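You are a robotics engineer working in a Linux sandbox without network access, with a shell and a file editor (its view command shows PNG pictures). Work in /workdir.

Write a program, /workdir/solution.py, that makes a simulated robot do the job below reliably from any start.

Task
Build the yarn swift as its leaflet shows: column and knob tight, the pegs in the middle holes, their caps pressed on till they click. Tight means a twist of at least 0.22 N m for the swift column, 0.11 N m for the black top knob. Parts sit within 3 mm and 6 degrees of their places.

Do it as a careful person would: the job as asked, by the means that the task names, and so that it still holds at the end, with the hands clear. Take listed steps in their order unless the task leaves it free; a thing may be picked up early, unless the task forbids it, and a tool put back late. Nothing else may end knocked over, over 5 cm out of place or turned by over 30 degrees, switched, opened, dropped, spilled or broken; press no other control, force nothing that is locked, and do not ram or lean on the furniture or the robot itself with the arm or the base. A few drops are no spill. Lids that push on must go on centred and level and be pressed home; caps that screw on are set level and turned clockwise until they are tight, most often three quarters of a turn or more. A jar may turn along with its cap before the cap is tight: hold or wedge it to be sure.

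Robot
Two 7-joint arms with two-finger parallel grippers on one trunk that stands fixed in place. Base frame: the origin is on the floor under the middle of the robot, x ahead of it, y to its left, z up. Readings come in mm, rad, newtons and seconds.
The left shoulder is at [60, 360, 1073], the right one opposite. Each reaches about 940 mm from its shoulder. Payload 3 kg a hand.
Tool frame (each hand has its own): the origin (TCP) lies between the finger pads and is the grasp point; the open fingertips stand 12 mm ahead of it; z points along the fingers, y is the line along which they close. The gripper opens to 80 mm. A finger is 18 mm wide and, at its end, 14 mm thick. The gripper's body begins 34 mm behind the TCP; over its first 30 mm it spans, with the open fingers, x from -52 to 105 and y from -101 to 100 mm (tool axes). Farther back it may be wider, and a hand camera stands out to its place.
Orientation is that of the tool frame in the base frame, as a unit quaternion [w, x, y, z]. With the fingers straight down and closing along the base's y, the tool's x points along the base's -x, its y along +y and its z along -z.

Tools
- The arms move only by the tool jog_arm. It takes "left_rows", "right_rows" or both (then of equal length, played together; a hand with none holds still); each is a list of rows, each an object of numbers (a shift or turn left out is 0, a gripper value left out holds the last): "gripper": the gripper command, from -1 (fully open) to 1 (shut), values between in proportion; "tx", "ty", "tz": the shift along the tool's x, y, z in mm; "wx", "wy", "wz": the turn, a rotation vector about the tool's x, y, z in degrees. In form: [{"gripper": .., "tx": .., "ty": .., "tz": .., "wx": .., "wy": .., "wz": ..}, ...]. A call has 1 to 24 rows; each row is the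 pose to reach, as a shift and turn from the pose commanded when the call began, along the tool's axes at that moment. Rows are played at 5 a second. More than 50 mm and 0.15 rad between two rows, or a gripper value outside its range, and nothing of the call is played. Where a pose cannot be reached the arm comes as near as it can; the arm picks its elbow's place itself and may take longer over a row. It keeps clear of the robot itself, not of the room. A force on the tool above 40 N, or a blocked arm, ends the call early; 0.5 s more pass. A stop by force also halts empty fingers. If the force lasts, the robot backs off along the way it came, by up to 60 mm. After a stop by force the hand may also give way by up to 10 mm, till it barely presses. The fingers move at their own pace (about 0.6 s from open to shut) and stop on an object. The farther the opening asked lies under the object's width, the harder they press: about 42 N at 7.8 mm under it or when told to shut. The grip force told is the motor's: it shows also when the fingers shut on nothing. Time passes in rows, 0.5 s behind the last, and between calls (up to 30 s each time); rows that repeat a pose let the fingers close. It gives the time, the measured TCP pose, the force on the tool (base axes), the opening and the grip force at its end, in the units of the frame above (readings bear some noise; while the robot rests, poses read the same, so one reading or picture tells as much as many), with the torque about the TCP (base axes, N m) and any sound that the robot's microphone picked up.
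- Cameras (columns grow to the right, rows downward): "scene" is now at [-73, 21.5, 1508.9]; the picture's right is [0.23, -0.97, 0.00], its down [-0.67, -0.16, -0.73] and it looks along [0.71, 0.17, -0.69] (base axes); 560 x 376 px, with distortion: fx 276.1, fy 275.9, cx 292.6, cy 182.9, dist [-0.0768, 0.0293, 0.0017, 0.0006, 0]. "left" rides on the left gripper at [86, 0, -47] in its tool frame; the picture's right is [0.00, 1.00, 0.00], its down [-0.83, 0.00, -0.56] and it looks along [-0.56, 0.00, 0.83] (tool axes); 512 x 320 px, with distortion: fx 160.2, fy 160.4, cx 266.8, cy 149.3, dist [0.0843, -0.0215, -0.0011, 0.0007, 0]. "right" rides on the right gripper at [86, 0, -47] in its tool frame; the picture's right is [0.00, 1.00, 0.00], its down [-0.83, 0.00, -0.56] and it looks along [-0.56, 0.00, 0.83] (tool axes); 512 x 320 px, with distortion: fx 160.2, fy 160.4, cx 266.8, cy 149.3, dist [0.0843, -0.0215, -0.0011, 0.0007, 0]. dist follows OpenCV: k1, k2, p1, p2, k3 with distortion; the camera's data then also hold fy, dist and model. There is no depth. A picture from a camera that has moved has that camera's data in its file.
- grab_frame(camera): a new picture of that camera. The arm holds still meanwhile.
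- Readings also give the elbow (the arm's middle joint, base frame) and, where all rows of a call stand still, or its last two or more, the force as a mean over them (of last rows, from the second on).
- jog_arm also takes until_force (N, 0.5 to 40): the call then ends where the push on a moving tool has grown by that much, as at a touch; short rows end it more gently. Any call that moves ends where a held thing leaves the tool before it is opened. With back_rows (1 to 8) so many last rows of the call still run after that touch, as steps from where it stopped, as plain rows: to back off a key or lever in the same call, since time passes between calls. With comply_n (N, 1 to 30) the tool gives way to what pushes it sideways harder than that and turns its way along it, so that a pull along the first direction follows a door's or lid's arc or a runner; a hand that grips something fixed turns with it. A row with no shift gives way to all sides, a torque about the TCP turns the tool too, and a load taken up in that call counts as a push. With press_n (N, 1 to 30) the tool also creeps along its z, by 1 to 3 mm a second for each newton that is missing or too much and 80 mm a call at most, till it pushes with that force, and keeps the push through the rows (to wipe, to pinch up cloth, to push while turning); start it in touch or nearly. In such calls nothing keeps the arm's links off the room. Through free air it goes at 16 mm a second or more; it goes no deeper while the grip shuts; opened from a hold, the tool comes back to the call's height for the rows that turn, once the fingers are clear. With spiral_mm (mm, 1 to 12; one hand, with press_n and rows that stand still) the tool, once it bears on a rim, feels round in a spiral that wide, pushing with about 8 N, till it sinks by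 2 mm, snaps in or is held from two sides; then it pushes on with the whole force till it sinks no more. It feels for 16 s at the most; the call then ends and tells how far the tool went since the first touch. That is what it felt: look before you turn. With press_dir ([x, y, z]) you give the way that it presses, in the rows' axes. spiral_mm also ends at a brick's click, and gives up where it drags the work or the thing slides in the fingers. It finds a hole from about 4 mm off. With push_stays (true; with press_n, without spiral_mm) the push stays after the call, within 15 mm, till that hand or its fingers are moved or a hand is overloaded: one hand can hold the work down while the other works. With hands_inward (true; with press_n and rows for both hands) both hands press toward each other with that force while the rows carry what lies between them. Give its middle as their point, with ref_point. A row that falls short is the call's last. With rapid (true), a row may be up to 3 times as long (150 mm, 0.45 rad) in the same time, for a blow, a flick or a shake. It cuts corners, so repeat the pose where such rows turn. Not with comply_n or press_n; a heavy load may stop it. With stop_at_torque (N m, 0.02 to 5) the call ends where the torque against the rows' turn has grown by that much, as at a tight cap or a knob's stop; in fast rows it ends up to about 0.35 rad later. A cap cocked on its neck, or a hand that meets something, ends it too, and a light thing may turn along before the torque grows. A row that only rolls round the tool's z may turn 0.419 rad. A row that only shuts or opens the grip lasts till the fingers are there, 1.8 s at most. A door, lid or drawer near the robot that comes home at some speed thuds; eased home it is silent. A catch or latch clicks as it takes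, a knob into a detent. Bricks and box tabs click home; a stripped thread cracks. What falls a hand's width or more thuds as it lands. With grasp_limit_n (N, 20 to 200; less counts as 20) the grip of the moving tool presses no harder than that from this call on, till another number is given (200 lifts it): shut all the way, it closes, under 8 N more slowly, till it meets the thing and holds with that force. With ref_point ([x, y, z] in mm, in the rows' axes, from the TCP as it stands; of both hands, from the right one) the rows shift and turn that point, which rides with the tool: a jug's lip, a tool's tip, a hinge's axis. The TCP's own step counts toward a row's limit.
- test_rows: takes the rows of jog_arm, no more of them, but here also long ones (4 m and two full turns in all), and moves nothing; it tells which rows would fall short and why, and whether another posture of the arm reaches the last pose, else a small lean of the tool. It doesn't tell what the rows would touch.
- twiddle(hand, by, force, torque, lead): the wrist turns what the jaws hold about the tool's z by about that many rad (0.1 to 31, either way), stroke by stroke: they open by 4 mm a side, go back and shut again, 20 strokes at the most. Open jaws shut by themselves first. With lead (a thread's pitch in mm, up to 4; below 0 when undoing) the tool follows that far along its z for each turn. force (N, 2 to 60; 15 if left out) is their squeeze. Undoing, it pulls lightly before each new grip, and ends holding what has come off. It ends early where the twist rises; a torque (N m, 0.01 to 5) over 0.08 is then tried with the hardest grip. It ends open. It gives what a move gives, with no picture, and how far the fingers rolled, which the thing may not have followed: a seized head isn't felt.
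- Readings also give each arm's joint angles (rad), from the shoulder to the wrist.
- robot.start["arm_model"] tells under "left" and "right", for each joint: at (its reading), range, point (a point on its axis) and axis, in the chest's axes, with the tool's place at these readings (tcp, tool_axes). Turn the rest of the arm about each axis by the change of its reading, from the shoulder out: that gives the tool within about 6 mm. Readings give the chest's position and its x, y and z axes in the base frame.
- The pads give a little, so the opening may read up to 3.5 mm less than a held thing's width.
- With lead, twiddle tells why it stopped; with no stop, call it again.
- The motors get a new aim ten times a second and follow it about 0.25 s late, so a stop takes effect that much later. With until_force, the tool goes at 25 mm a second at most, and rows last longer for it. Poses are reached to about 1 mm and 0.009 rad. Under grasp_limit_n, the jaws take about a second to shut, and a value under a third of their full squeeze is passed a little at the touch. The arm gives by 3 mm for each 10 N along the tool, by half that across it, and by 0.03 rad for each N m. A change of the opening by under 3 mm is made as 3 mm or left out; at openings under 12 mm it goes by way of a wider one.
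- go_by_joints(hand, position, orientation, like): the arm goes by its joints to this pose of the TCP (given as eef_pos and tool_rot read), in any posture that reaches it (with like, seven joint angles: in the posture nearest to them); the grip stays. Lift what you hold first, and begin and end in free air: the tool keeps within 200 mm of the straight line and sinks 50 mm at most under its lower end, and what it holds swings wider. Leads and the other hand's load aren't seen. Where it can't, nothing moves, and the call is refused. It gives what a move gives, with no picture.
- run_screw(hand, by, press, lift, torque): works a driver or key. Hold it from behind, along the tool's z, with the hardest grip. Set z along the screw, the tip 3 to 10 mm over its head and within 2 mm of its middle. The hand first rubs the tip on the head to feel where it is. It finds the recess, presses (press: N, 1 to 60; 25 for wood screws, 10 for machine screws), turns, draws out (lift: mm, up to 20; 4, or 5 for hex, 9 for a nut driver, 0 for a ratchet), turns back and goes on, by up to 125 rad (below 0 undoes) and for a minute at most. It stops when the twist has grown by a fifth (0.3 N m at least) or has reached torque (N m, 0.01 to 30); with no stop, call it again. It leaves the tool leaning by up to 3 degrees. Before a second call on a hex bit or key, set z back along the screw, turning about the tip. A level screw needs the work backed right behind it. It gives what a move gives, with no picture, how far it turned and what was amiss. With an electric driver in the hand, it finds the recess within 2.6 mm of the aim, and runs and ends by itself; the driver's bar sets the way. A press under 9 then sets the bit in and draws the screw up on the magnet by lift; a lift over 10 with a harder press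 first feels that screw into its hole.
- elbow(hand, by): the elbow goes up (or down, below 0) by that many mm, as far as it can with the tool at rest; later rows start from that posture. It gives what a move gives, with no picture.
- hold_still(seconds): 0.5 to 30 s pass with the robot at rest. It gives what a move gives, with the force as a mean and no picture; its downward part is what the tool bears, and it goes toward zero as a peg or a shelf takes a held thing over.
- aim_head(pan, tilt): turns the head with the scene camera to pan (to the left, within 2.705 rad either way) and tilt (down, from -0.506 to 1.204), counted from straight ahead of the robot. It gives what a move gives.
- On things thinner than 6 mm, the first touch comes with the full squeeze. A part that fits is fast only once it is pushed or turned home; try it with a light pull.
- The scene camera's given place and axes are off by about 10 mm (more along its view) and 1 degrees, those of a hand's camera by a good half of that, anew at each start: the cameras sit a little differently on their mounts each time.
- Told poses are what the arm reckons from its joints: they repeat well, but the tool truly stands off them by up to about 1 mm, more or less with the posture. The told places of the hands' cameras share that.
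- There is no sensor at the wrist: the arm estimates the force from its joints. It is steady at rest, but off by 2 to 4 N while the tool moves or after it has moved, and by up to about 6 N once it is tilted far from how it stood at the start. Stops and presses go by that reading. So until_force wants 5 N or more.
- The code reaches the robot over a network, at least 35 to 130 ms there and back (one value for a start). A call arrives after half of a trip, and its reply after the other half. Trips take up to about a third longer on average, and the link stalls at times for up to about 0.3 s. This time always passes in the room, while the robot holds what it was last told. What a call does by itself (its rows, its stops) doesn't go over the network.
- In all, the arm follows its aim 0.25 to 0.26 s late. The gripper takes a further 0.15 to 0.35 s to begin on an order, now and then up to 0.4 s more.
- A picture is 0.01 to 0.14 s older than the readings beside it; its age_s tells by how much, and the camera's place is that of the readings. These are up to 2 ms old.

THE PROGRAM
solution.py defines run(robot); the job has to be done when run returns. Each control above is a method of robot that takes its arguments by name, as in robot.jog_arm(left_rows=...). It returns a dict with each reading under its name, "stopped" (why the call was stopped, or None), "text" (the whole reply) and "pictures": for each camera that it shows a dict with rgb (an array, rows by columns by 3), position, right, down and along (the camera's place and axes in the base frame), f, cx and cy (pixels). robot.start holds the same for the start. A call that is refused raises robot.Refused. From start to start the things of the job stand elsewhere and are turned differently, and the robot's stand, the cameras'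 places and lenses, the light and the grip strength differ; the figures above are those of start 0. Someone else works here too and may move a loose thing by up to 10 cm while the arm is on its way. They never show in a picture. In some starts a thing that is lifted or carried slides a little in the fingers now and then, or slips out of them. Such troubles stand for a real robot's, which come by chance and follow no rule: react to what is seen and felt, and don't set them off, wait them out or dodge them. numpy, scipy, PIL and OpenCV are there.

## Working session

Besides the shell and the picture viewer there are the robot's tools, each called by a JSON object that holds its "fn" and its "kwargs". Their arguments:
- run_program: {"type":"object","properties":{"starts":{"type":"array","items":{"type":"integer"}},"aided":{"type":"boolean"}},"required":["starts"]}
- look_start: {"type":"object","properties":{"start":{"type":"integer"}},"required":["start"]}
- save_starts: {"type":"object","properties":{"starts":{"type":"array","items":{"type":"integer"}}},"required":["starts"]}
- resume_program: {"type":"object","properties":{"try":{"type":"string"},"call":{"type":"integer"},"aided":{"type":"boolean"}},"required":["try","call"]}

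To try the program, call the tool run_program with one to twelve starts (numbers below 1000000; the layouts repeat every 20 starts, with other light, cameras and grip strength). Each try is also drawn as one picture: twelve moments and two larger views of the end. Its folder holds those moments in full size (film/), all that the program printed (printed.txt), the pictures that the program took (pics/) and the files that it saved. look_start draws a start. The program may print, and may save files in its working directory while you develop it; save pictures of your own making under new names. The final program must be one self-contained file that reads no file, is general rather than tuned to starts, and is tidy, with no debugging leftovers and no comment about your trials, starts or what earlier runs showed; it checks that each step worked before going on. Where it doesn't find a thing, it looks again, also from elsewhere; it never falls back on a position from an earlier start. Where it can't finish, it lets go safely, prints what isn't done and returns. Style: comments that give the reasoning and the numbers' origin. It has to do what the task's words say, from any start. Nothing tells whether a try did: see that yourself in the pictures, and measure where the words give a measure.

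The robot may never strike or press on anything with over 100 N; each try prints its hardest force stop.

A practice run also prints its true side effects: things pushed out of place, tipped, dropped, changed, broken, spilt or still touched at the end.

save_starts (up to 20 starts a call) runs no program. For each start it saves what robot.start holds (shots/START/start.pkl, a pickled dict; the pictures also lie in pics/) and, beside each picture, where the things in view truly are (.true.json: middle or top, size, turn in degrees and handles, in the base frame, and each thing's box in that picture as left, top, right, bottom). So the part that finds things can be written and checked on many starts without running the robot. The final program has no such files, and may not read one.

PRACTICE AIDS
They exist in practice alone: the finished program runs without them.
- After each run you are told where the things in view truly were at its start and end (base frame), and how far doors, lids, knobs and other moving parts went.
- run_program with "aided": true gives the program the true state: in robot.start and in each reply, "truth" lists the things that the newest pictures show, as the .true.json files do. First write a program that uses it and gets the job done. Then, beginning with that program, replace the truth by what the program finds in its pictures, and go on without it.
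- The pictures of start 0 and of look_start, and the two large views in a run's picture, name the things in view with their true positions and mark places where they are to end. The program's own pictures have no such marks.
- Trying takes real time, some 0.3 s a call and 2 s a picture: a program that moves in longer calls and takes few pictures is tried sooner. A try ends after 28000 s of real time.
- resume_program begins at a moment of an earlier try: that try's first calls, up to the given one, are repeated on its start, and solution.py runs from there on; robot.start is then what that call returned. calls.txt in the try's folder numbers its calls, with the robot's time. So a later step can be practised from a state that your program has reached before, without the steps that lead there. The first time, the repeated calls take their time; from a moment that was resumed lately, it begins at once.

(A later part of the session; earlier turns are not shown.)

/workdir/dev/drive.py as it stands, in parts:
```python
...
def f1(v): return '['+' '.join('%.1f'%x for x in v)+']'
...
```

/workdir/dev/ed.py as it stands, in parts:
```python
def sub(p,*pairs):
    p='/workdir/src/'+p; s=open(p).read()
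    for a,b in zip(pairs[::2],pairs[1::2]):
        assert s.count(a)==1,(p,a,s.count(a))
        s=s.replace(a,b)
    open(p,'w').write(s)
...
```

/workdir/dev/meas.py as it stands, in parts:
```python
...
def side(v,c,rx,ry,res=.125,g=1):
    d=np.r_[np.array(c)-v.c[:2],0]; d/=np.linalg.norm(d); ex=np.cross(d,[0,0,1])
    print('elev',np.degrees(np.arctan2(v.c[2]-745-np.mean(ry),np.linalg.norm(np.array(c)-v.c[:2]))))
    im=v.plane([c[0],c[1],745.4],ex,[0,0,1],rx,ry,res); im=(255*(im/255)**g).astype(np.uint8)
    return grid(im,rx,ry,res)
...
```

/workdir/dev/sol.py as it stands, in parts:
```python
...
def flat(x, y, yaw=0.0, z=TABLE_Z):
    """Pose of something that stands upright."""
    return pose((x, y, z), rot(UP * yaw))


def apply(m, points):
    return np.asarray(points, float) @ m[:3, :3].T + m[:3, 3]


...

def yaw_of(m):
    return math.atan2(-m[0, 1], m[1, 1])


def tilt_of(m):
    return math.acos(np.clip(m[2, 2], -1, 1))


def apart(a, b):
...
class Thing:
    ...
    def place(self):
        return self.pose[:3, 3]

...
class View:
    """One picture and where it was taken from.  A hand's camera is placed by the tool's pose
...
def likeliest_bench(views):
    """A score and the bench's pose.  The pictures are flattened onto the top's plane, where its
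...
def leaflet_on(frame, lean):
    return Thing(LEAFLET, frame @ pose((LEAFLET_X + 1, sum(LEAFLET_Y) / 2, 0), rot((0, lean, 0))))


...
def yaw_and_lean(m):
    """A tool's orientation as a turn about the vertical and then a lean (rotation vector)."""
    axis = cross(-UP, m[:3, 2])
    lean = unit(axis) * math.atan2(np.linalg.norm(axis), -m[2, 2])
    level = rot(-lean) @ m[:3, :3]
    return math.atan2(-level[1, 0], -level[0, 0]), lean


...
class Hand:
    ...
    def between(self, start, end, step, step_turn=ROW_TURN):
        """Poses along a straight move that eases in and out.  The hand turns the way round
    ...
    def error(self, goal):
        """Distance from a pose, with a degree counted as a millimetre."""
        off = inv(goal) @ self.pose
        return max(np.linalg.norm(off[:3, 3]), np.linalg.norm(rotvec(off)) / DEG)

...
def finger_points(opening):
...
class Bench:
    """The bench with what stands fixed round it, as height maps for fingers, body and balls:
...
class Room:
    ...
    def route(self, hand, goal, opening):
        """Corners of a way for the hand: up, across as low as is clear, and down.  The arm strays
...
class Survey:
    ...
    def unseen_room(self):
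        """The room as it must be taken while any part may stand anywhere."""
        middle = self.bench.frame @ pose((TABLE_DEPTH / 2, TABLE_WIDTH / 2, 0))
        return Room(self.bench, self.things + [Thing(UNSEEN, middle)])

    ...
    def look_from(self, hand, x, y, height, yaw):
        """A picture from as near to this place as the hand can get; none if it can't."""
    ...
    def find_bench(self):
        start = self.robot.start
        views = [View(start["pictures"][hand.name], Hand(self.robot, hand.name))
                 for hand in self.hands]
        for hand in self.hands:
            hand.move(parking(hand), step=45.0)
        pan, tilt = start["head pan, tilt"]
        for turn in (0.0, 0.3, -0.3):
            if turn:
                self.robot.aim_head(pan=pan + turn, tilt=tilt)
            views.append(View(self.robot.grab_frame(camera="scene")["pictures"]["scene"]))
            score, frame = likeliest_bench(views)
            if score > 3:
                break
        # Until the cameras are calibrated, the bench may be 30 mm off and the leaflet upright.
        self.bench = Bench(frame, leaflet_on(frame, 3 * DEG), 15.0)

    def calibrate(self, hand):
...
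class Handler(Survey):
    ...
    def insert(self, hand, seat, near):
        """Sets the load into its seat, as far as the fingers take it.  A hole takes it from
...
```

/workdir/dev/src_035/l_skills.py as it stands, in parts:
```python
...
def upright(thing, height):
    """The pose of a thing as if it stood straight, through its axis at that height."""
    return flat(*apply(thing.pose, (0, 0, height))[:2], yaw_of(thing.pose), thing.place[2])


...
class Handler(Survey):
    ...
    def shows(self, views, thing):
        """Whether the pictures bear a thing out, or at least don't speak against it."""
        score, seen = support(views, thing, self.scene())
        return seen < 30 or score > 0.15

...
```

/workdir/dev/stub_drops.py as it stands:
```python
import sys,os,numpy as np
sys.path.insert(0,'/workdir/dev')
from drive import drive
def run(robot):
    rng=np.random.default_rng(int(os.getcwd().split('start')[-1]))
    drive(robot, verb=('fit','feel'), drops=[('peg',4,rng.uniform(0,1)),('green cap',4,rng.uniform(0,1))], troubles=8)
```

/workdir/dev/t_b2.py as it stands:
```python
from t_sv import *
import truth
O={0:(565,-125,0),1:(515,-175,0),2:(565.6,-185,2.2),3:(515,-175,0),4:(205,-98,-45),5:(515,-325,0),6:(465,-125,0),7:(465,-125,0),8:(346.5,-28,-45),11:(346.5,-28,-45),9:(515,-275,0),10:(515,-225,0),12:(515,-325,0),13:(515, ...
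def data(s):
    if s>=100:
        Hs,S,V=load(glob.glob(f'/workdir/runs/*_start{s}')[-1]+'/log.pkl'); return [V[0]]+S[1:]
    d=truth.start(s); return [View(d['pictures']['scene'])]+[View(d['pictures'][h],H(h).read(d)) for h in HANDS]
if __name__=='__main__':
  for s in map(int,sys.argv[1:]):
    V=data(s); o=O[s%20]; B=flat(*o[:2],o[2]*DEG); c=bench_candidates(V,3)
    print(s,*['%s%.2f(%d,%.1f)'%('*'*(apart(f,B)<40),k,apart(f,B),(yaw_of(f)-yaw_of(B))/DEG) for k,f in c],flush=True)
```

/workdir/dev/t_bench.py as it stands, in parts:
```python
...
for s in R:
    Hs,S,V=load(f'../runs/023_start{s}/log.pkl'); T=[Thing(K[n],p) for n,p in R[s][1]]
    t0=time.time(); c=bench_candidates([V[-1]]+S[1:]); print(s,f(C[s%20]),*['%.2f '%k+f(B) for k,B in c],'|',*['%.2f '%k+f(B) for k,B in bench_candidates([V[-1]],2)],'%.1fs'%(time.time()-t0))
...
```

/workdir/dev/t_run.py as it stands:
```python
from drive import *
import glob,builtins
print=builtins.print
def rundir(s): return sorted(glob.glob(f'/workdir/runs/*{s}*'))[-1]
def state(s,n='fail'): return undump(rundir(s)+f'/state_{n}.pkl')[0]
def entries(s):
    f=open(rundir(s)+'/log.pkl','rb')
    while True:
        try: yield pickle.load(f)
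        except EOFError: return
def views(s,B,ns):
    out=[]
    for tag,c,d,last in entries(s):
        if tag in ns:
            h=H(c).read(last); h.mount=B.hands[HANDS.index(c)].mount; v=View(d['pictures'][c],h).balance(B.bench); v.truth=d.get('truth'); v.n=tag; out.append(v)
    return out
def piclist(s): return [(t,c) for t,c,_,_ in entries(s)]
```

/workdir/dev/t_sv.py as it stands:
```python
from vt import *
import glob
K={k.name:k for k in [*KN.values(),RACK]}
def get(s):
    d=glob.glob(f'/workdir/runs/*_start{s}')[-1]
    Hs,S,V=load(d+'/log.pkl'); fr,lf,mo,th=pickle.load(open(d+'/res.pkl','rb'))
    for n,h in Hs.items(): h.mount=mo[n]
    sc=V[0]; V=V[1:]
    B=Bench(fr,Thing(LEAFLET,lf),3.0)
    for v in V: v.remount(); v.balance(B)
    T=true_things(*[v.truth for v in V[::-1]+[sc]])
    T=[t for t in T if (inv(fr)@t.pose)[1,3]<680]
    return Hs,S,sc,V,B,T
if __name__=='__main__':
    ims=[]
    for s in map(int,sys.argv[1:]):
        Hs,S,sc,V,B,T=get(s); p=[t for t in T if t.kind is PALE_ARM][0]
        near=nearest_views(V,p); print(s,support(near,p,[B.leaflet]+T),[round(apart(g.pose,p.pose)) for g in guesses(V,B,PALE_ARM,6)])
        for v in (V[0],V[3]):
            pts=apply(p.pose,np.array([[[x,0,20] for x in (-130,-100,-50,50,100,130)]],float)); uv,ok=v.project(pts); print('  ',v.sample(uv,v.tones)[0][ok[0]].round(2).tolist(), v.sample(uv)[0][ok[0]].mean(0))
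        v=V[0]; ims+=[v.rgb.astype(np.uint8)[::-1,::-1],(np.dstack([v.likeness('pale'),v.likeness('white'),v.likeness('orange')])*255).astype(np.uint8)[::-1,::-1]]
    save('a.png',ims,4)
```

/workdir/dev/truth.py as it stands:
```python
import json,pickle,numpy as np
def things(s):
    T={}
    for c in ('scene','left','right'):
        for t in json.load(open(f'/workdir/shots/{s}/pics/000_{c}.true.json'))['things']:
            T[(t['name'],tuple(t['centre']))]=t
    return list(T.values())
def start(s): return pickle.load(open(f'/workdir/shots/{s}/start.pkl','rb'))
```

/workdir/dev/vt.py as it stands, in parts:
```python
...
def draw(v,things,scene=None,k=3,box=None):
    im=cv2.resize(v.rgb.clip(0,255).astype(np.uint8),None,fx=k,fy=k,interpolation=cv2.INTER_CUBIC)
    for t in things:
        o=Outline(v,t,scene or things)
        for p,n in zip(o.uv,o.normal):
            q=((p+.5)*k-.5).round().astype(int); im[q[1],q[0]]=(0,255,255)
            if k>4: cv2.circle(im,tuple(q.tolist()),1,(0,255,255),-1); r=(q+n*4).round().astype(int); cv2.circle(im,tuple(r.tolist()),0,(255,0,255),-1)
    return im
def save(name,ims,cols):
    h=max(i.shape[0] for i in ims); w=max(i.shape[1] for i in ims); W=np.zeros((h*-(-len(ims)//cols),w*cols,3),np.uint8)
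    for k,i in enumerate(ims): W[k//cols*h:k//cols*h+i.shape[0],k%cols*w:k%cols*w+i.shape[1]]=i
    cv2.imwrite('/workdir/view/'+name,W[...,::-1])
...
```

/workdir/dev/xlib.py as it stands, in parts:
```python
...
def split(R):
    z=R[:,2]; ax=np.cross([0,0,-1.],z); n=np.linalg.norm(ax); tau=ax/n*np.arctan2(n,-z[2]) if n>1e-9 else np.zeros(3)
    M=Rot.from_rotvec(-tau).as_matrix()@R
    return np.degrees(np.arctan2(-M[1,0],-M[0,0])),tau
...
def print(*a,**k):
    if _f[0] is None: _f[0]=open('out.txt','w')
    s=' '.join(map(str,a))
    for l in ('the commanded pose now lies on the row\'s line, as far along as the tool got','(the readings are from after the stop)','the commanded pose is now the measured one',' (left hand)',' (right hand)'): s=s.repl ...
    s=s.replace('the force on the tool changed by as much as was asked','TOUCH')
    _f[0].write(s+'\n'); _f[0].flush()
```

View /workdir/view/a.png

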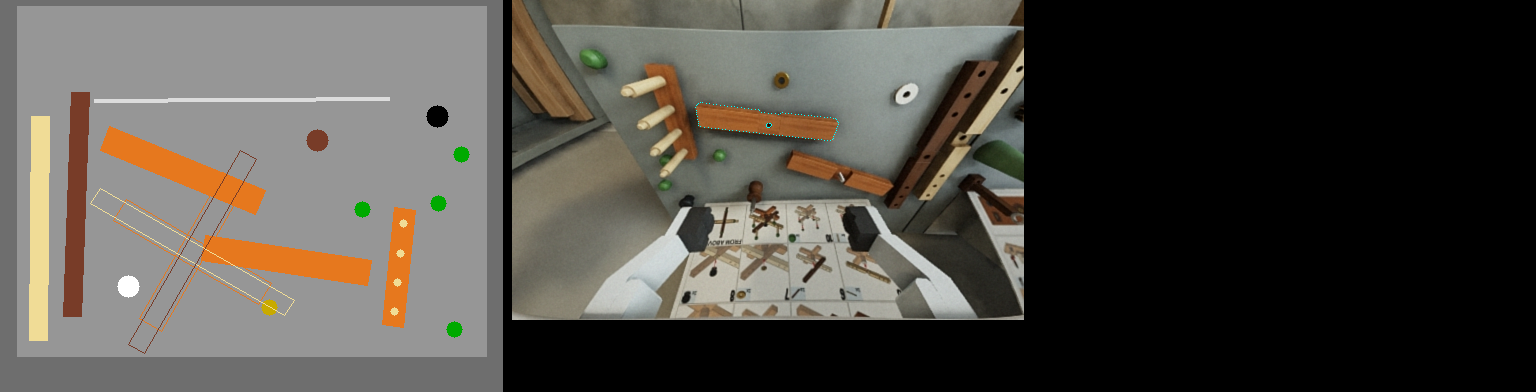

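```bash
cd /workdir/dev; cat > t_mv.py <<'E'
# lists the moves of loose things that no hand made
from t_run import *
from t_b2 import O
for d in sorted(glob.glob('/workdir/runs/'+sys.argv[1]+'_start*')):
    name=d.split('/')[-1]; o=O[int(name.split('start')[-1])%20]; F=inv(flat(*o[:2],o[2]*DEG)); seen={}; out=[]
    for tag,c,dd,last in entries(name):
        if c=='scene' or tag>int(sys.argv[2]): continue
        for t in dd.get('truth') or []:
            k=t['name'].split()[0]; p=np.array(t['centre'])
            if k in('skein','green') or k not in KN: continue
            if k in seen and 2<math.dist(p,seen[k][0])<130 and abs(p[2]-seen[k][0][2])<3 and tag-seen[k][1]<12 and last[c+'_opening']>KN[k].grip_width+4 and seen[k][2]:
                out.append('#%d %s %s>%s hand d%.0f z%.0f'%(tag,k,f1(apply(F,seen[k][0])[:2]),f1(apply(F,p)[:2]),math.dist(last[c+'_eef_pos'][:2],seen[k][0][:2]),last[c+'_eef_pos'][2]-745))
            seen[k]=(p,tag,last[c+'_opening']>KN[k].grip_width+4)
    print(name,*out[:4],sep=' | ')
E
python3 t_mv.py 040 200; python3 t_mv.py 038 200;  python3 t_mv.py 035 200
```

```text
040_start192 | #60 dark [191.0 589.0]>[242.0 604.0] hand d31 z46 | #73 dark [242.0 604.0]>[170.0 569.0] hand d168 z93 | #169 cross [145.0 176.0]>[190.0 230.0] hand d135 z94
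040_start193
040_start194 | #48 studded [225.0 213.0]>[210.0 290.0] hand d106 z94 | #60 dark [284.0 612.0]>[271.0 589.0] hand d156 z92 | #122 cross [48.0 274.0]>[58.0 302.0] hand d1 z50
040_start195 | #84 dark [178.0 601.0]>[190.0 569.0] hand d40 z92 | #91 black [272.0 243.0]>[344.0 255.0] hand d1 z47 | #189 cross [151.0 173.0]>[171.0 230.0] hand d131 z94
040_start196 | #135 cross [219.0 179.0]>[208.0 229.0] hand d134 z97
040_start197 | #65 cross [231.0 177.0]>[230.0 210.0] hand d43 z95 | #91 black [393.0 66.0]>[445.0 66.0] hand d3 z46
040_start198 | #49 cross [194.0 188.0]>[213.0 210.0] hand d99 z97
040_start199 | #50 cross [185.0 205.0]>[129.0 232.0] hand d175 z94 | #97 dark [301.0 613.0]>[311.0 610.0] hand d40 z93
040_start200 | #65 studded [204.0 363.0]>[204.0 368.0] hand d30 z95
040_start201 | #132 cross [159.0 179.0]>[191.0 249.0] hand d139 z94
040_start202 | #41 cross [140.6 287.8]>[149.9 375.5] hand d1 z44 | #44 cross [149.9 375.5]>[150.1 379.5] hand d80 z135 | #104 studded [269.3 435.0]>[233.2 432.4] hand d54 z95
040_start203 | #124 cross [193.0 173.0]>[210.0 210.0] hand d88 z95
038_start162
038_start168 | #69 pale [198.3 537.8]>[169.4 510.2] hand d68 z92 | #149 cross [212.5 194.1]>[210.4 289.6] hand d140 z94
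038_start171 | #53 cross [187.7 186.3]>[229.5 229.5] hand d123 z94 | #82 pale [184.2 522.2]>[170.1 509.5] hand d32 z93
038_start172 | #152 cross [145.0 176.0]>[189.0 230.0] hand d158 z94
038_start174 | #49 studded [225.0 213.0]>[210.0 290.0] hand d106 z95 | #60 dark [284.0 612.0]>[270.0 590.0] hand d156 z92
038_start175 | #83 dark [178.0 601.0]>[189.0 570.0] hand d39 z92 | #151 cross [151.0 173.0]>[171.0 231.0] hand d131 z95
038_start176 | #168 cross [219.0 179.0]>[210.0 228.0] hand d134 z98
038_start177 | #57 brass [78.0 338.0]>[95.0 268.0] hand d5 z38 | #200 cross [231.0 177.0]>[230.0 210.0] hand d44 z94
038_start178 | #48 cross [194.0 188.0]>[170.0 229.0] hand d60 z95
038_start179 | #49 cross [185.0 205.0]>[129.0 232.0] hand d174 z95 | #99 dark [301.0 613.0]>[309.0 610.0] hand d25 z93
035_start160 | #78 studded [204.0 363.0]>[171.0 349.0] hand d78 z94 | #177 cross [143.0 180.0]>[129.0 229.0] hand d148 z95
035_start161 | #64 dark [185.0 625.0]>[249.0 590.0] hand d86 z93
035_start163
035_start164 | #51 cross [158.4 226.3]>[231.2 290.6] hand d175 z95 | #72 dark [200.8 584.1]>[145.0 580.5] hand d1 z38
035_start165 | #51 cross [161.0 236.0]>[153.0 254.0] hand d23 z95
035_start166 | #52 cross [186.0 171.0]>[211.0 210.0] hand d85 z96 | #165 pale [200.0 525.0]>[169.0 510.0] hand d93 z93
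035_start167
035_start169 | #61 dark [189.0 597.0]>[248.0 623.0] hand d45 z47 | #161 cross [223.0 186.0]>[210.0 190.0] hand d43 z95 | #175 cross [210.0 190.0]>[130.0 208.0] hand d197 z95
035_start170 | #169 cross [151.0 182.0]>[211.0 250.0] hand d158 z94
035_start173 | #44 brass [90.0 235.0]>[139.0 225.0] hand d6 z37
```

```bash
cd /workdir/runs; for f in 03[1-9]_*/out.txt 040_*/out.txt; do awk -v f=${f%/*} '/^#[0-9]+ t=/{m=$0} /left the tool/&&/!#/{print f" | "m" | "$0} /slipped out/&&/TROUBLE/{print f" | "m" | "$0}' $f; done | sed 's/the commanded pose is now the//; s/\[.stopped in row.*\]//; s/the held thing left the tool;//' | cut -c1-190; for f in 03[1-9]_*/out.txt 040_*/out.txt; do grep -c " mount " $f; done | awk '{s+=$1}END{print s/16,"whole-run equivalents"}'
```

```text
035_start164 | #272 t=419 l mount pale arm t0 70,369>212,381 |      !#281 stopped in row 4:     z 32 op 0.0
035_start164 | #323 t=501 l mount dark arm t0 111,569>212,382 |      !#335 stopped in row 7:     z 142 op 0.0
035_start170 | #71 t=150 l carry green cap t0 257,333>90,229 |      !#82 stopped in row 4:     z 73 op 0.0
036_start168 | #165 t=371 l mount studded foot t0 49,312>134,280 |      !#176 stopped in row 7:     z 51 op 0.0
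036_start174 | #78 t=161 r carry green cap t10 328,66>49,450 |      !#93 stopped in row 5:   ['heard: thud', 'stopped in row 5: the held '] z 182 op 0.0
038_start178 | #364 t=571 l mount dark arm t0 249,589>137,364 |      !#375 stopped in row 5:     z 182 op 0.0
039_start186 |  |      !#51 stopped in row 1:     z 171 op 0.0
040_start192 | #648 t=992 r shift peg t31 163,183>78,525 |      !#663 stopped in row 21:  the commanded pose is now th ['heard: thud', 'stopped in row 21: the held'] z 226 op 0.0
040_start195 | #392 t=614 l mount dark arm t0 189,570>154,298 |      !#403 stopped in row 3:     z 117 op 0.0
27.9375 whole-run equivalents
```

```bash
cd /workdir; grep -B3 -A3 -E "^#(375|543) TROUBLE" runs/040_start193/out.txt | cut -c1-170; echo; sed -n '/^#809 TROUBLE/,/^#1007/p' runs/040_start201/out.txt | grep -v glide | cut -c1-210 | head -50; echo; grep -E "^#[0-9]+ t=" runs/040_start192/out.txt | tail -n +24 | cut -c1-80 | head -24
```

```text
     glide z 99.9 lag -0.7 F[-3.3 0.3 0.0] op 22.4 
   swift brass d[0.5 0.4 0.1] 0.54*0.77/26 
#371 t=553 r mount black knob t0 264,144>152,382
#375 TROUBLE Trouble("the green cap doesn't show where it should be") @ ['make', 'mount', 'take', 'grasp', 'look_round']
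Trouble: the green cap doesn't show where it should be.
   #403 seek green cap -> ('green d[-0.0 -1.4 0.0]', '[121.8 33.9 9.0]', '', False, '0.52*0.97/170')
   #403 stock; missing [] | tilted: []
--
     glide z 132.2 lag 0.0 F[-2.1 0.4 -0.5] op 13.2 
   swift peg d[-0.1 0.6 -0.6] 0.61*0.88/106 
#540 t=816 l mount peg t0 160,166>127,494
#543 TROUBLE Trouble("the peg doesn't show where it should be") @ ['make', 'mount', 'take', 'grasp', 'look_round']
Trouble: the peg doesn't show where it should be.
   #568 seek peg -> ('peg d[0.2 -0.6 -0.7]', '[82.9 135.7 45.3]', '', False, '0.65*0.94/378')
   #568 stock; missing [] | tilted: []

#809 TROUBLE Trouble('no hand can get the green cap to its seat') @ ['next_move']
Trouble: no hand can get the green cap to its seat.
   #825 stock; missing [] | tilted: []
#825 t=1318 l lift black knob t0 182,320>149,370
   swift studd d[-0.3 -0.3 -0.6] y0.3 0.70*0.81/38 green d[0.5 -0.8 -0.2] 0.00*0.00/0 green d[0.1 0.4 -0.7] 0.41*0.61/10 
   swift studd d[0.5 -0.4 -0.5] y0.3 0.68*0.78/37 green d[-0.1 -1.1 -0.3] 0.45*0.42/4 green d[0.8 0.2 -0.5] 0.56*0.70/27 
#834 t=1340 r carry green cap t10 224,122>250,70
   refit green d[-0.5 -0.1 0.0] 0.50*0.82/22
   refit green d[-0.2 0.6 0.0] 0.56*0.86/38
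   load green d[-0.4 -0.0 -0.0] in hand [4.3 0.0 14.6] 0.40*0.78/22
   load green d[0.3 0.2 -0.1] in hand [4.0 0.2 14.5] 0.60*0.88/42
   refit green d[-0.7 1.0 0.0] 0.59*0.94/60
#853 t=1367 r mount green cap t0 249,69>179,258
   refit green d[-0.9 -0.1 0.0] 0.55*0.90/38
   refit green d[-0.6 0.1 0.0] 0.60*0.90/67
   load green d[0.3 -0.3 -0.0] t0/1 in hand [-1.1 0.1 12.4] 0.52*0.78/45
   load green d[-0.4 0.1 -0.4] t0/1 in hand [-1.3 0.1 12.4] 0.65*0.29/45
   swift studd d[0.1 -0.9 -0.2] y0.1 0.58*0.23/42 green d[1.3 -0.2 -0.8] 0.19*0.19/0 green d[0.4 -0.3 -0.2] 0.00*0.00/0 
   load green d[0.0 -0.4 -0.4] t0/1 in hand [-1.3 0.1 12.4] 0.54*0.38/45
   swift studd d[0.2 -0.6 -0.3] y0.1 0.60*0.25/88 green d[0.8 -1.1 -0.4] 0.67*0.53/16 green d[-0.2 -0.3 -0.6] 0.74*0.58/23 
   aim error (tool xy) [0.3 0.8] tilts 1 0 seat tilt 0.5
   feel_in True searches 0
     !#875  ['heard: snap'] z 153 op 22.6
     pressed True [-1.3 -1.4 13.9] z 152.8 
   swift green d[0.3 -0.6 -0.1] 0.69*0.67/64 
   swift green d[-0.5 0.4 -0.6] 0.00*0.00/0 green d[-0.7 -0.3 -0.3] 0.00*0.00/0 green d[0.2 -0.7 -0.5] 0.00*0.00/0 green d[1.0 0.3 -0.8] 0.00*0.00/0 
   inspected askew 3.6 ['peg d[-0.6 0.1 -0.6]', 'peg d[-0.7 -0.3 -0.3]', 'peg d[0.2 -0.6 -0.5]', 'peg d[1.1 0.4 -0.8]']
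#896 t=1436 finish peg
   swift peg d[7.6 1.2 0.3] t8/3 0.69*0.88/41 LEANING
#917 TROUBLE Trouble("the green cap doesn't show where it should be") @ ['inspect', 'refit_swift']
Trouble: the green cap doesn't show where it should be.
   #948 seek green cap -> ('green d[0.3 -0.1 1.6] t0/9', '[44.2 354.5 156.6]', 'fallen', False, '0.60*0.72/332')
   #948 stock; missing [] | tilted: []
#948 t=1538 r carry green cap t0 44,354>50,230
   refit green d[0.0 0.1 1.6] t0/9 0.78*0.72/48
   refit green d[0.1 -0.1 1.8] t0/9 0.80*0.75/106
   load green d[-0.7 0.2 1.8] t0/9 in hand [0.1 0.1 12.6] 0.58*0.43/34
     !#960 stopped in row 12: the force on the tool passed its limit at 40 N (the readin [] z 77 op 22.9
#960 TROUBLE Trouble('the right hand was stopped: stopped in row 12: the force on the tool passed its limit at 40 N (the readings are from after the s @ ['make', 'carry', 'set_down', 'go', 'move']
Trouble: the right hand was stopped: stopped in row 12: the force on the tool passed its limit at 40 N ; .
     !#965  ['heard: thud'] z 160 op 37.7
   #994 seek green cap -> ('green d[-34.0 -8.9 -136.2] t90/0', '[94.6 473.7 11.8]', 'fallen', False, '0.43*0.62/137')
   #1007 seek peg -> ('peg d[1.4 0.8 11.0] t90/86', '[68.1 504.4 7.0]', 'fallen', False, '0.71*0.95/315')
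   #1007 stock; missing [] | tilted: [('green peg cap', [611.0, 298.0, 757.0], 86)]
#1007 t=1656 l shift peg t0 40,533>170,550

#585 t=888 r mount peg t0 151,118>107,263
#608 t=922 r mount peg t0 193,117>266,301
#648 t=992 r shift peg t31 163,183>78,525
#709 t=1119 l lift black knob t0 167,361>170,369
#720 t=1151 r carry green cap t0 98,60>110,50
#737 t=1176 r carry green cap t0 37,47>50,50
#753 t=1195 r carry green cap t0 109,49>110,50
#769 t=1214 r carry green cap t0 50,47>50,50
#785 t=1234 r carry green cap t0 109,48>110,50
#801 t=1253 r carry green cap t0 50,48>50,50
#817 t=1272 r carry green cap t0 110,49>110,50
#833 t=1291 r carry green cap t0 50,49>50,50
#849 t=1310 r carry green cap t0 110,48>110,50
#865 t=1329 r carry green cap t0 50,48>50,50
#881 t=1348 r carry green cap t0 110,48>110,50
#899 t=1373 r carry green cap t0 50,48>50,50
#916 t=1396 r carry green cap t0 110,50>110,50
#932 t=1419 r carry green cap t0 51,47>50,50
#948 t=1441 r carry green cap t0 109,50>110,50
#964 t=1460 r carry green cap t0 50,48>50,50
#980 t=1480 r carry green cap t0 110,49>110,50
#997 t=1504 r carry green cap t0 49,48>50,50
#1014 t=1530 r carry green cap t0 110,50>110,50
#1030 t=1550 r carry green cap t0 49,47>50,50
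```

```bash
cd /workdir/dev; cat > t_x.py <<'E'
from t_run import *
s='040_start201'
for tag,c,d,last in entries(s):
    if tag in (880,896,905,906,907,908,917) or 896<tag<909:
        print(tag,c,f1(last[c+'_eef_pos']),[(t['name'][:3],t['centre'],t['yaw'] if t['name'][:3] in('stu','pal','dar') else '',t['tilt']) for t in d.get('truth',[]) if t['name'][:3] in ('stu','pal','dar','ske','gre') and t['centre'][1]<480])
print([n for n,c in piclist(s) if 875<n<925])
E
python3 t_x.py | cut -c1-520; sed -n 897,908p ../runs/040_start201/calls.txt | tr '\n' ';'; grep -c "finish peg" ../runs/0{35,38,40}_*/out.txt | tr '\n' ' ' | sed 's/..\/runs\///g; s/.out.txt//g'; grep -h inspected ../runs/0{35,38,40}_*/out.txt | cut -c1-26 | tr '\n' ' '
```

```text
880 right [690.0 79.4 940.0] [('stu', [666.0, 194.0, 762.0], 11.0, 0), ('pal', [666.0, 194.0, 823.0], 14.0, 0), ('dar', [666.0, 194.0, 823.0], -77.0, 0), ('ske', [690.0, 81.0, 861.0], '', 0), ('ske', [554.0, 166.0, 861.0], '', 0), ('ske', [641.0, 306.0, 861.0], '', 0), ('ske', [778.0, 223.0, 861.0], '', 0), ('gre', [778.0, 223.0, 902.0], '', 0), ('gre', [641.0, 306.0, 902.0], '', 0), ('gre', [554.0, 166.0, 902.0], '', 0), ('gre', [690.0, 81.0, 902.0], '', 0)]
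896 left [666.6 193.3 875.2] [('stu', [666.0, 194.0, 762.0], 11.0, 0), ('pal', [666.0, 194.0, 823.0], 14.0, 0), ('dar', [666.0, 194.0, 823.0], -77.0, 0), ('ske', [690.0, 81.0, 861.0], '', 0), ('ske', [554.0, 166.0, 861.0], '', 0), ('ske', [641.0, 306.0, 861.0], '', 0), ('ske', [778.0, 223.0, 861.0], '', 0), ('gre', [778.0, 223.0, 902.0], '', 0), ('gre', [641.0, 306.0, 902.0], '', 0), ('gre', [554.0, 166.0, 902.0], '', 0), ('gre', [690.0, 81.0, 902.0], '', 0)]
906 left [779.1 216.1 941.7] [('stu', [666.0, 194.0, 762.0], 11.0, 0), ('pal', [666.0, 194.0, 823.0], 13.0, 0), ('dar', [667.0, 194.0, 823.0], -78.0, 0), ('ske', [692.0, 82.0, 861.0], '', 0), ('ske', [554.0, 168.0, 861.0], '', 2), ('ske', [642.0, 306.0, 861.0], '', 1), ('ske', [777.0, 217.0, 861.0], '', 3), ('gre', [775.0, 215.0, 902.0], '', 3), ('gre', [642.0, 306.0, 902.0], '', 1), ('gre', [554.0, 167.0, 903.0], '', 2), ('gre', [692.0, 82.0, 902.0], '', 0)]
908 left [665.8 193.7 875.0] [('stu', [666.0, 194.0, 762.0], 11.0, 0), ('pal', [666.0, 194.0, 823.0], 12.0, 0), ('dar', [666.0, 194.0, 823.0], -78.0, 0), ('ske', [691.0, 82.0, 861.0], '', 0), ('ske', [557.0, 174.0, 862.0], '', 9), ('ske', [642.0, 306.0, 861.0], '', 0), ('ske', [778.0, 219.0, 861.0], '', 0), ('gre', [778.0, 219.0, 902.0], '', 0), ('gre', [642.0, 306.0, 902.0], '', 0), ('gre', [560.0, 179.0, 902.0], '', 9), ('gre', [691.0, 82.0, 902.0], '', 0)]
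917 left [665.5 194.1 874.8] [('stu', [666.0, 194.0, 762.0], 11.0, 0), ('pal', [666.0, 194.0, 823.0], 12.0, 0), ('dar', [666.0, 194.0, 823.0], -78.0, 0), ('ske', [691.0, 82.0, 861.0], '', 0), ('ske', [557.0, 174.0, 862.0], '', 9), ('ske', [642.0, 306.0, 861.0], '', 0), ('ske', [778.0, 219.0, 861.0], '', 0), ('gre', [778.0, 219.0, 902.0], '', 0), ('gre', [642.0, 306.0, 902.0], '', 0), ('gre', [560.0, 179.0, 902.0], '', 9), ('gre', [691.0, 82.0, 902.0], '', 0)]
[880, 885, 889, 893, 896, 906, 908, 911, 914, 917, 922, 924]
897 1439.9 s jog_arm;898 1441.0 s elbow;899 1445.9 s jog_arm;900 1447.1 s jog_arm;901 1449.9 s jog_arm;902 1453.5 s jog_arm;903 1454.8 s jog_arm;904 1455.8 s jog_arm;905 1457.2 s jog_arm;906 1457.3 s grab_frame;907 1462.0 s jog_arm;908 1462.2 s grab_frame;035_start160:0 035_start161:0 035_start163:0 035_start164:0 035_start165:0 035_start166:0 035_start167:0 035_start169:0 035_start170:0 035_start173:0 038_start162:0 038_start168:0 038_start171:0 038_start172:1 038_start174:0 038_start175:0 038_start176:0 038_start177:0 038_start178:0 038_start179:2 040_start192:0 040_start193:0 040_start194:0 040_start195:0 040_start196:0 040_start197:0 040_start198:2 040_start199:0 040_start200:0 040_start201:1 040_start202:0 040_start203:1    inspected askew 2.2 ['p    inspected askew 1.1 ['p    inspected askew 0.1 ['p    inspected askew 1.3 ['p    inspected askew 1.6 ['p    inspected askew 2.2 ['p    inspected askew 1.0 ['p    inspected askew 1.2 ['p    inspected askew -0.4 ['    inspected askew 2.1 ['p    inspected askew 1.9 ['p    inspected askew 3.6 ['p    inspected askew 2.7 ['p 
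```

```bash
cd /workdir/dev; cat > t_x.py <<'E'
from t_run import *
s='040_start201'
B=state(s,907 if False else [int(f.split('_')[-1][:-4]) for f in glob.glob(rundir(s)+'/state_90*.pkl')][0])
h=B.hands[0]; print(f1(h.aim[:3,3]),yaw_and_lean(h.aim)[0]/DEG,h.opening)
V=views(s,B,[896,906,908])
for v in V: print(v.n,f1(v.tool[:3,3]),yaw_and_lean(v.tool)[0]/DEG,v.opening)
cs=B.unseen_room().route(h,V[2].tool,80); print([f1(c[:3,3]) for c in cs])
cap=np.array([554,167,902.])
for a,b in zip(cs,cs[1:]):
    for m in h.between(a,b,40):
        P=apply(m,np.vstack([BODY_POINTS,finger_points(80)])); d=np.linalg.norm(P-cap,axis=1); print(f1(m[:3,3]),'%.0f'%(yaw_and_lean(m)[0]/DEG),'%.0f'%(d.min()-12),f1(apply(inv(m),cap)))
save('a.png',[draw(v,[],[],k=1) for v in V],3)
E
python3 t_x.py
```

```text
[779.0 216.0 941.2] -15.727116142774088 39.7
896 [666.6 193.3 875.2] 164.82586185933488 80.0
906 [779.1 216.1 941.7] -15.871100740177633 39.7
908 [665.8 193.7 875.0] 74.63394897316631 79.8
['[779.0 216.0 941.2]', '[665.8 193.7 941.0]', '[665.8 193.7 875.0]']
[774.3 215.1 941.2] -12 130 [205.6 -92.7 39.0]
[764.9 213.2 941.1] -4 116 [206.7 -62.4 39.0]
[755.4 211.3 941.1] 3 106 [203.6 -33.4 39.0]
[746.0 209.5 941.1] 11 100 [196.6 -6.3 39.0]
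[736.6 207.6 941.1] 18 91 [186.2 18.3 39.0]
[727.1 205.8 941.1] 26 85 [172.9 40.2 39.0]
[717.7 203.9 941.1] 33 83 [157.2 58.8 39.0]
[708.3 202.1 941.1] 41 84 [139.8 74.2 38.9]
[698.8 200.2 941.0] 48 88 [121.2 86.1 38.9]
[689.4 198.3 941.0] 56 93 [102.0 94.4 38.9]
[680.0 196.5 941.0] 63 79 [82.8 99.4 38.9]
[670.5 194.6 941.0] 71 65 [64.2 101.1 38.9]
[665.8 193.7 941.0] 75 59 [55.3 100.8 38.9]
[665.8 193.7 924.5] 75 54 [55.3 100.8 22.4]
[665.8 193.7 891.5] 75 30 [55.4 100.7 -10.6]
[665.8 193.7 875.0] 75 23 [55.4 100.7 -27.1]
```

View /workdir/view/a.png

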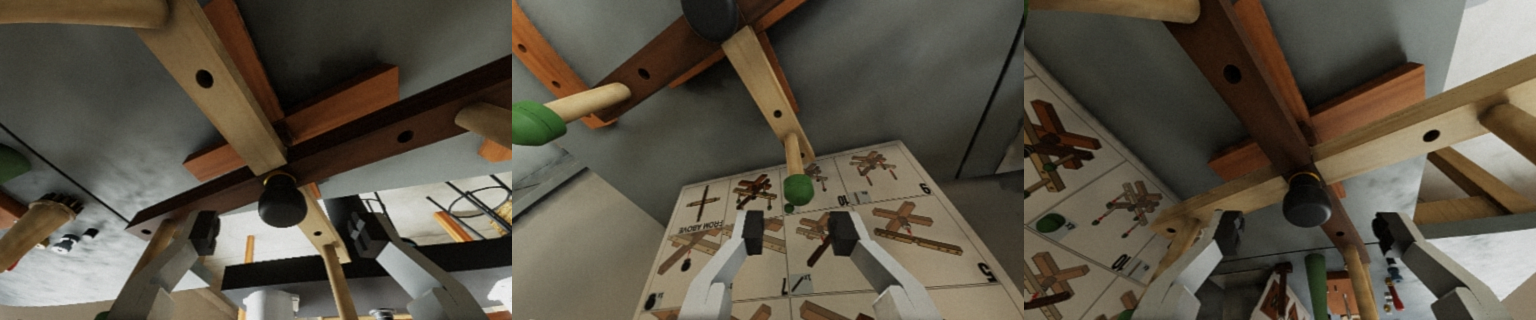

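```bash
cd /workdir; cp -r src dev/src_040
cat dev/ed.py; cat > dev/e1.py <<'E'
import sys; sys.path.insert(0,'/workdir/dev')
from ed import *
sub('a_head','''def yaw_of(m):
    return math.atan2(-m[0, 1], m[1, 1])
''','''def yaw_of(m):
    """Heading of a pose, by its y axis unless that stands up, as in a bar on its side."""
    return math.atan2(-m[0, 1], m[1, 1]) if abs(m[2, 1]) < 0.7 else math.atan2(m[1, 0], m[0, 0])


def roll_of(m):
    return math.atan2(m[2, 1], m[2, 2])
''')
sub('k_survey','''        start = self.robot.start
        views = [View(''','''        def place(frame):
            # Until the cameras are calibrated, the bench may be 30 mm off and the leaflet upright.
            self.bench = Bench(frame, leaflet_on(frame, 3 * DEG), 15.0)

        start = self.robot.start
        views = [View(''','''        # Until the cameras are calibrated, the bench may be 30 mm off and the leaflet upright.
        self.bench = Bench(frame, leaflet_on(frame, 3 * DEG), 15.0)
''','''        place(frame)
        # The head can take the top's lower edge for its upper one, 50 mm off; from above, only
        # the upper one shows.  These two places are clear even with such an error.
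        for spot in OVERVIEWS["left"][:2]:
            views[3:] = views[3:] + self.look_from(self.hands[0], *spot)
        place(likeliest_bench(views[:3] + [view for view in views[3:] if view.hand])[1])
''')
E
echo
```

```text
def sub(p,*pairs):
    p='/workdir/src/'+p; s=open(p).read()
    for a,b in zip(pairs[::2],pairs[1::2]):
        assert s.count(a)==1,(p,a,s.count(a))
        s=s.replace(a,b)
    open(p,'w').write(s)
def between(p,start,end,new):
    p='/workdir/src/'+p; s=open(p).read(); a=s.index(start); b=s.index(end,a+1) if end else len(s)
    open(p,'w').write(s[:a]+new+s[b:])
```

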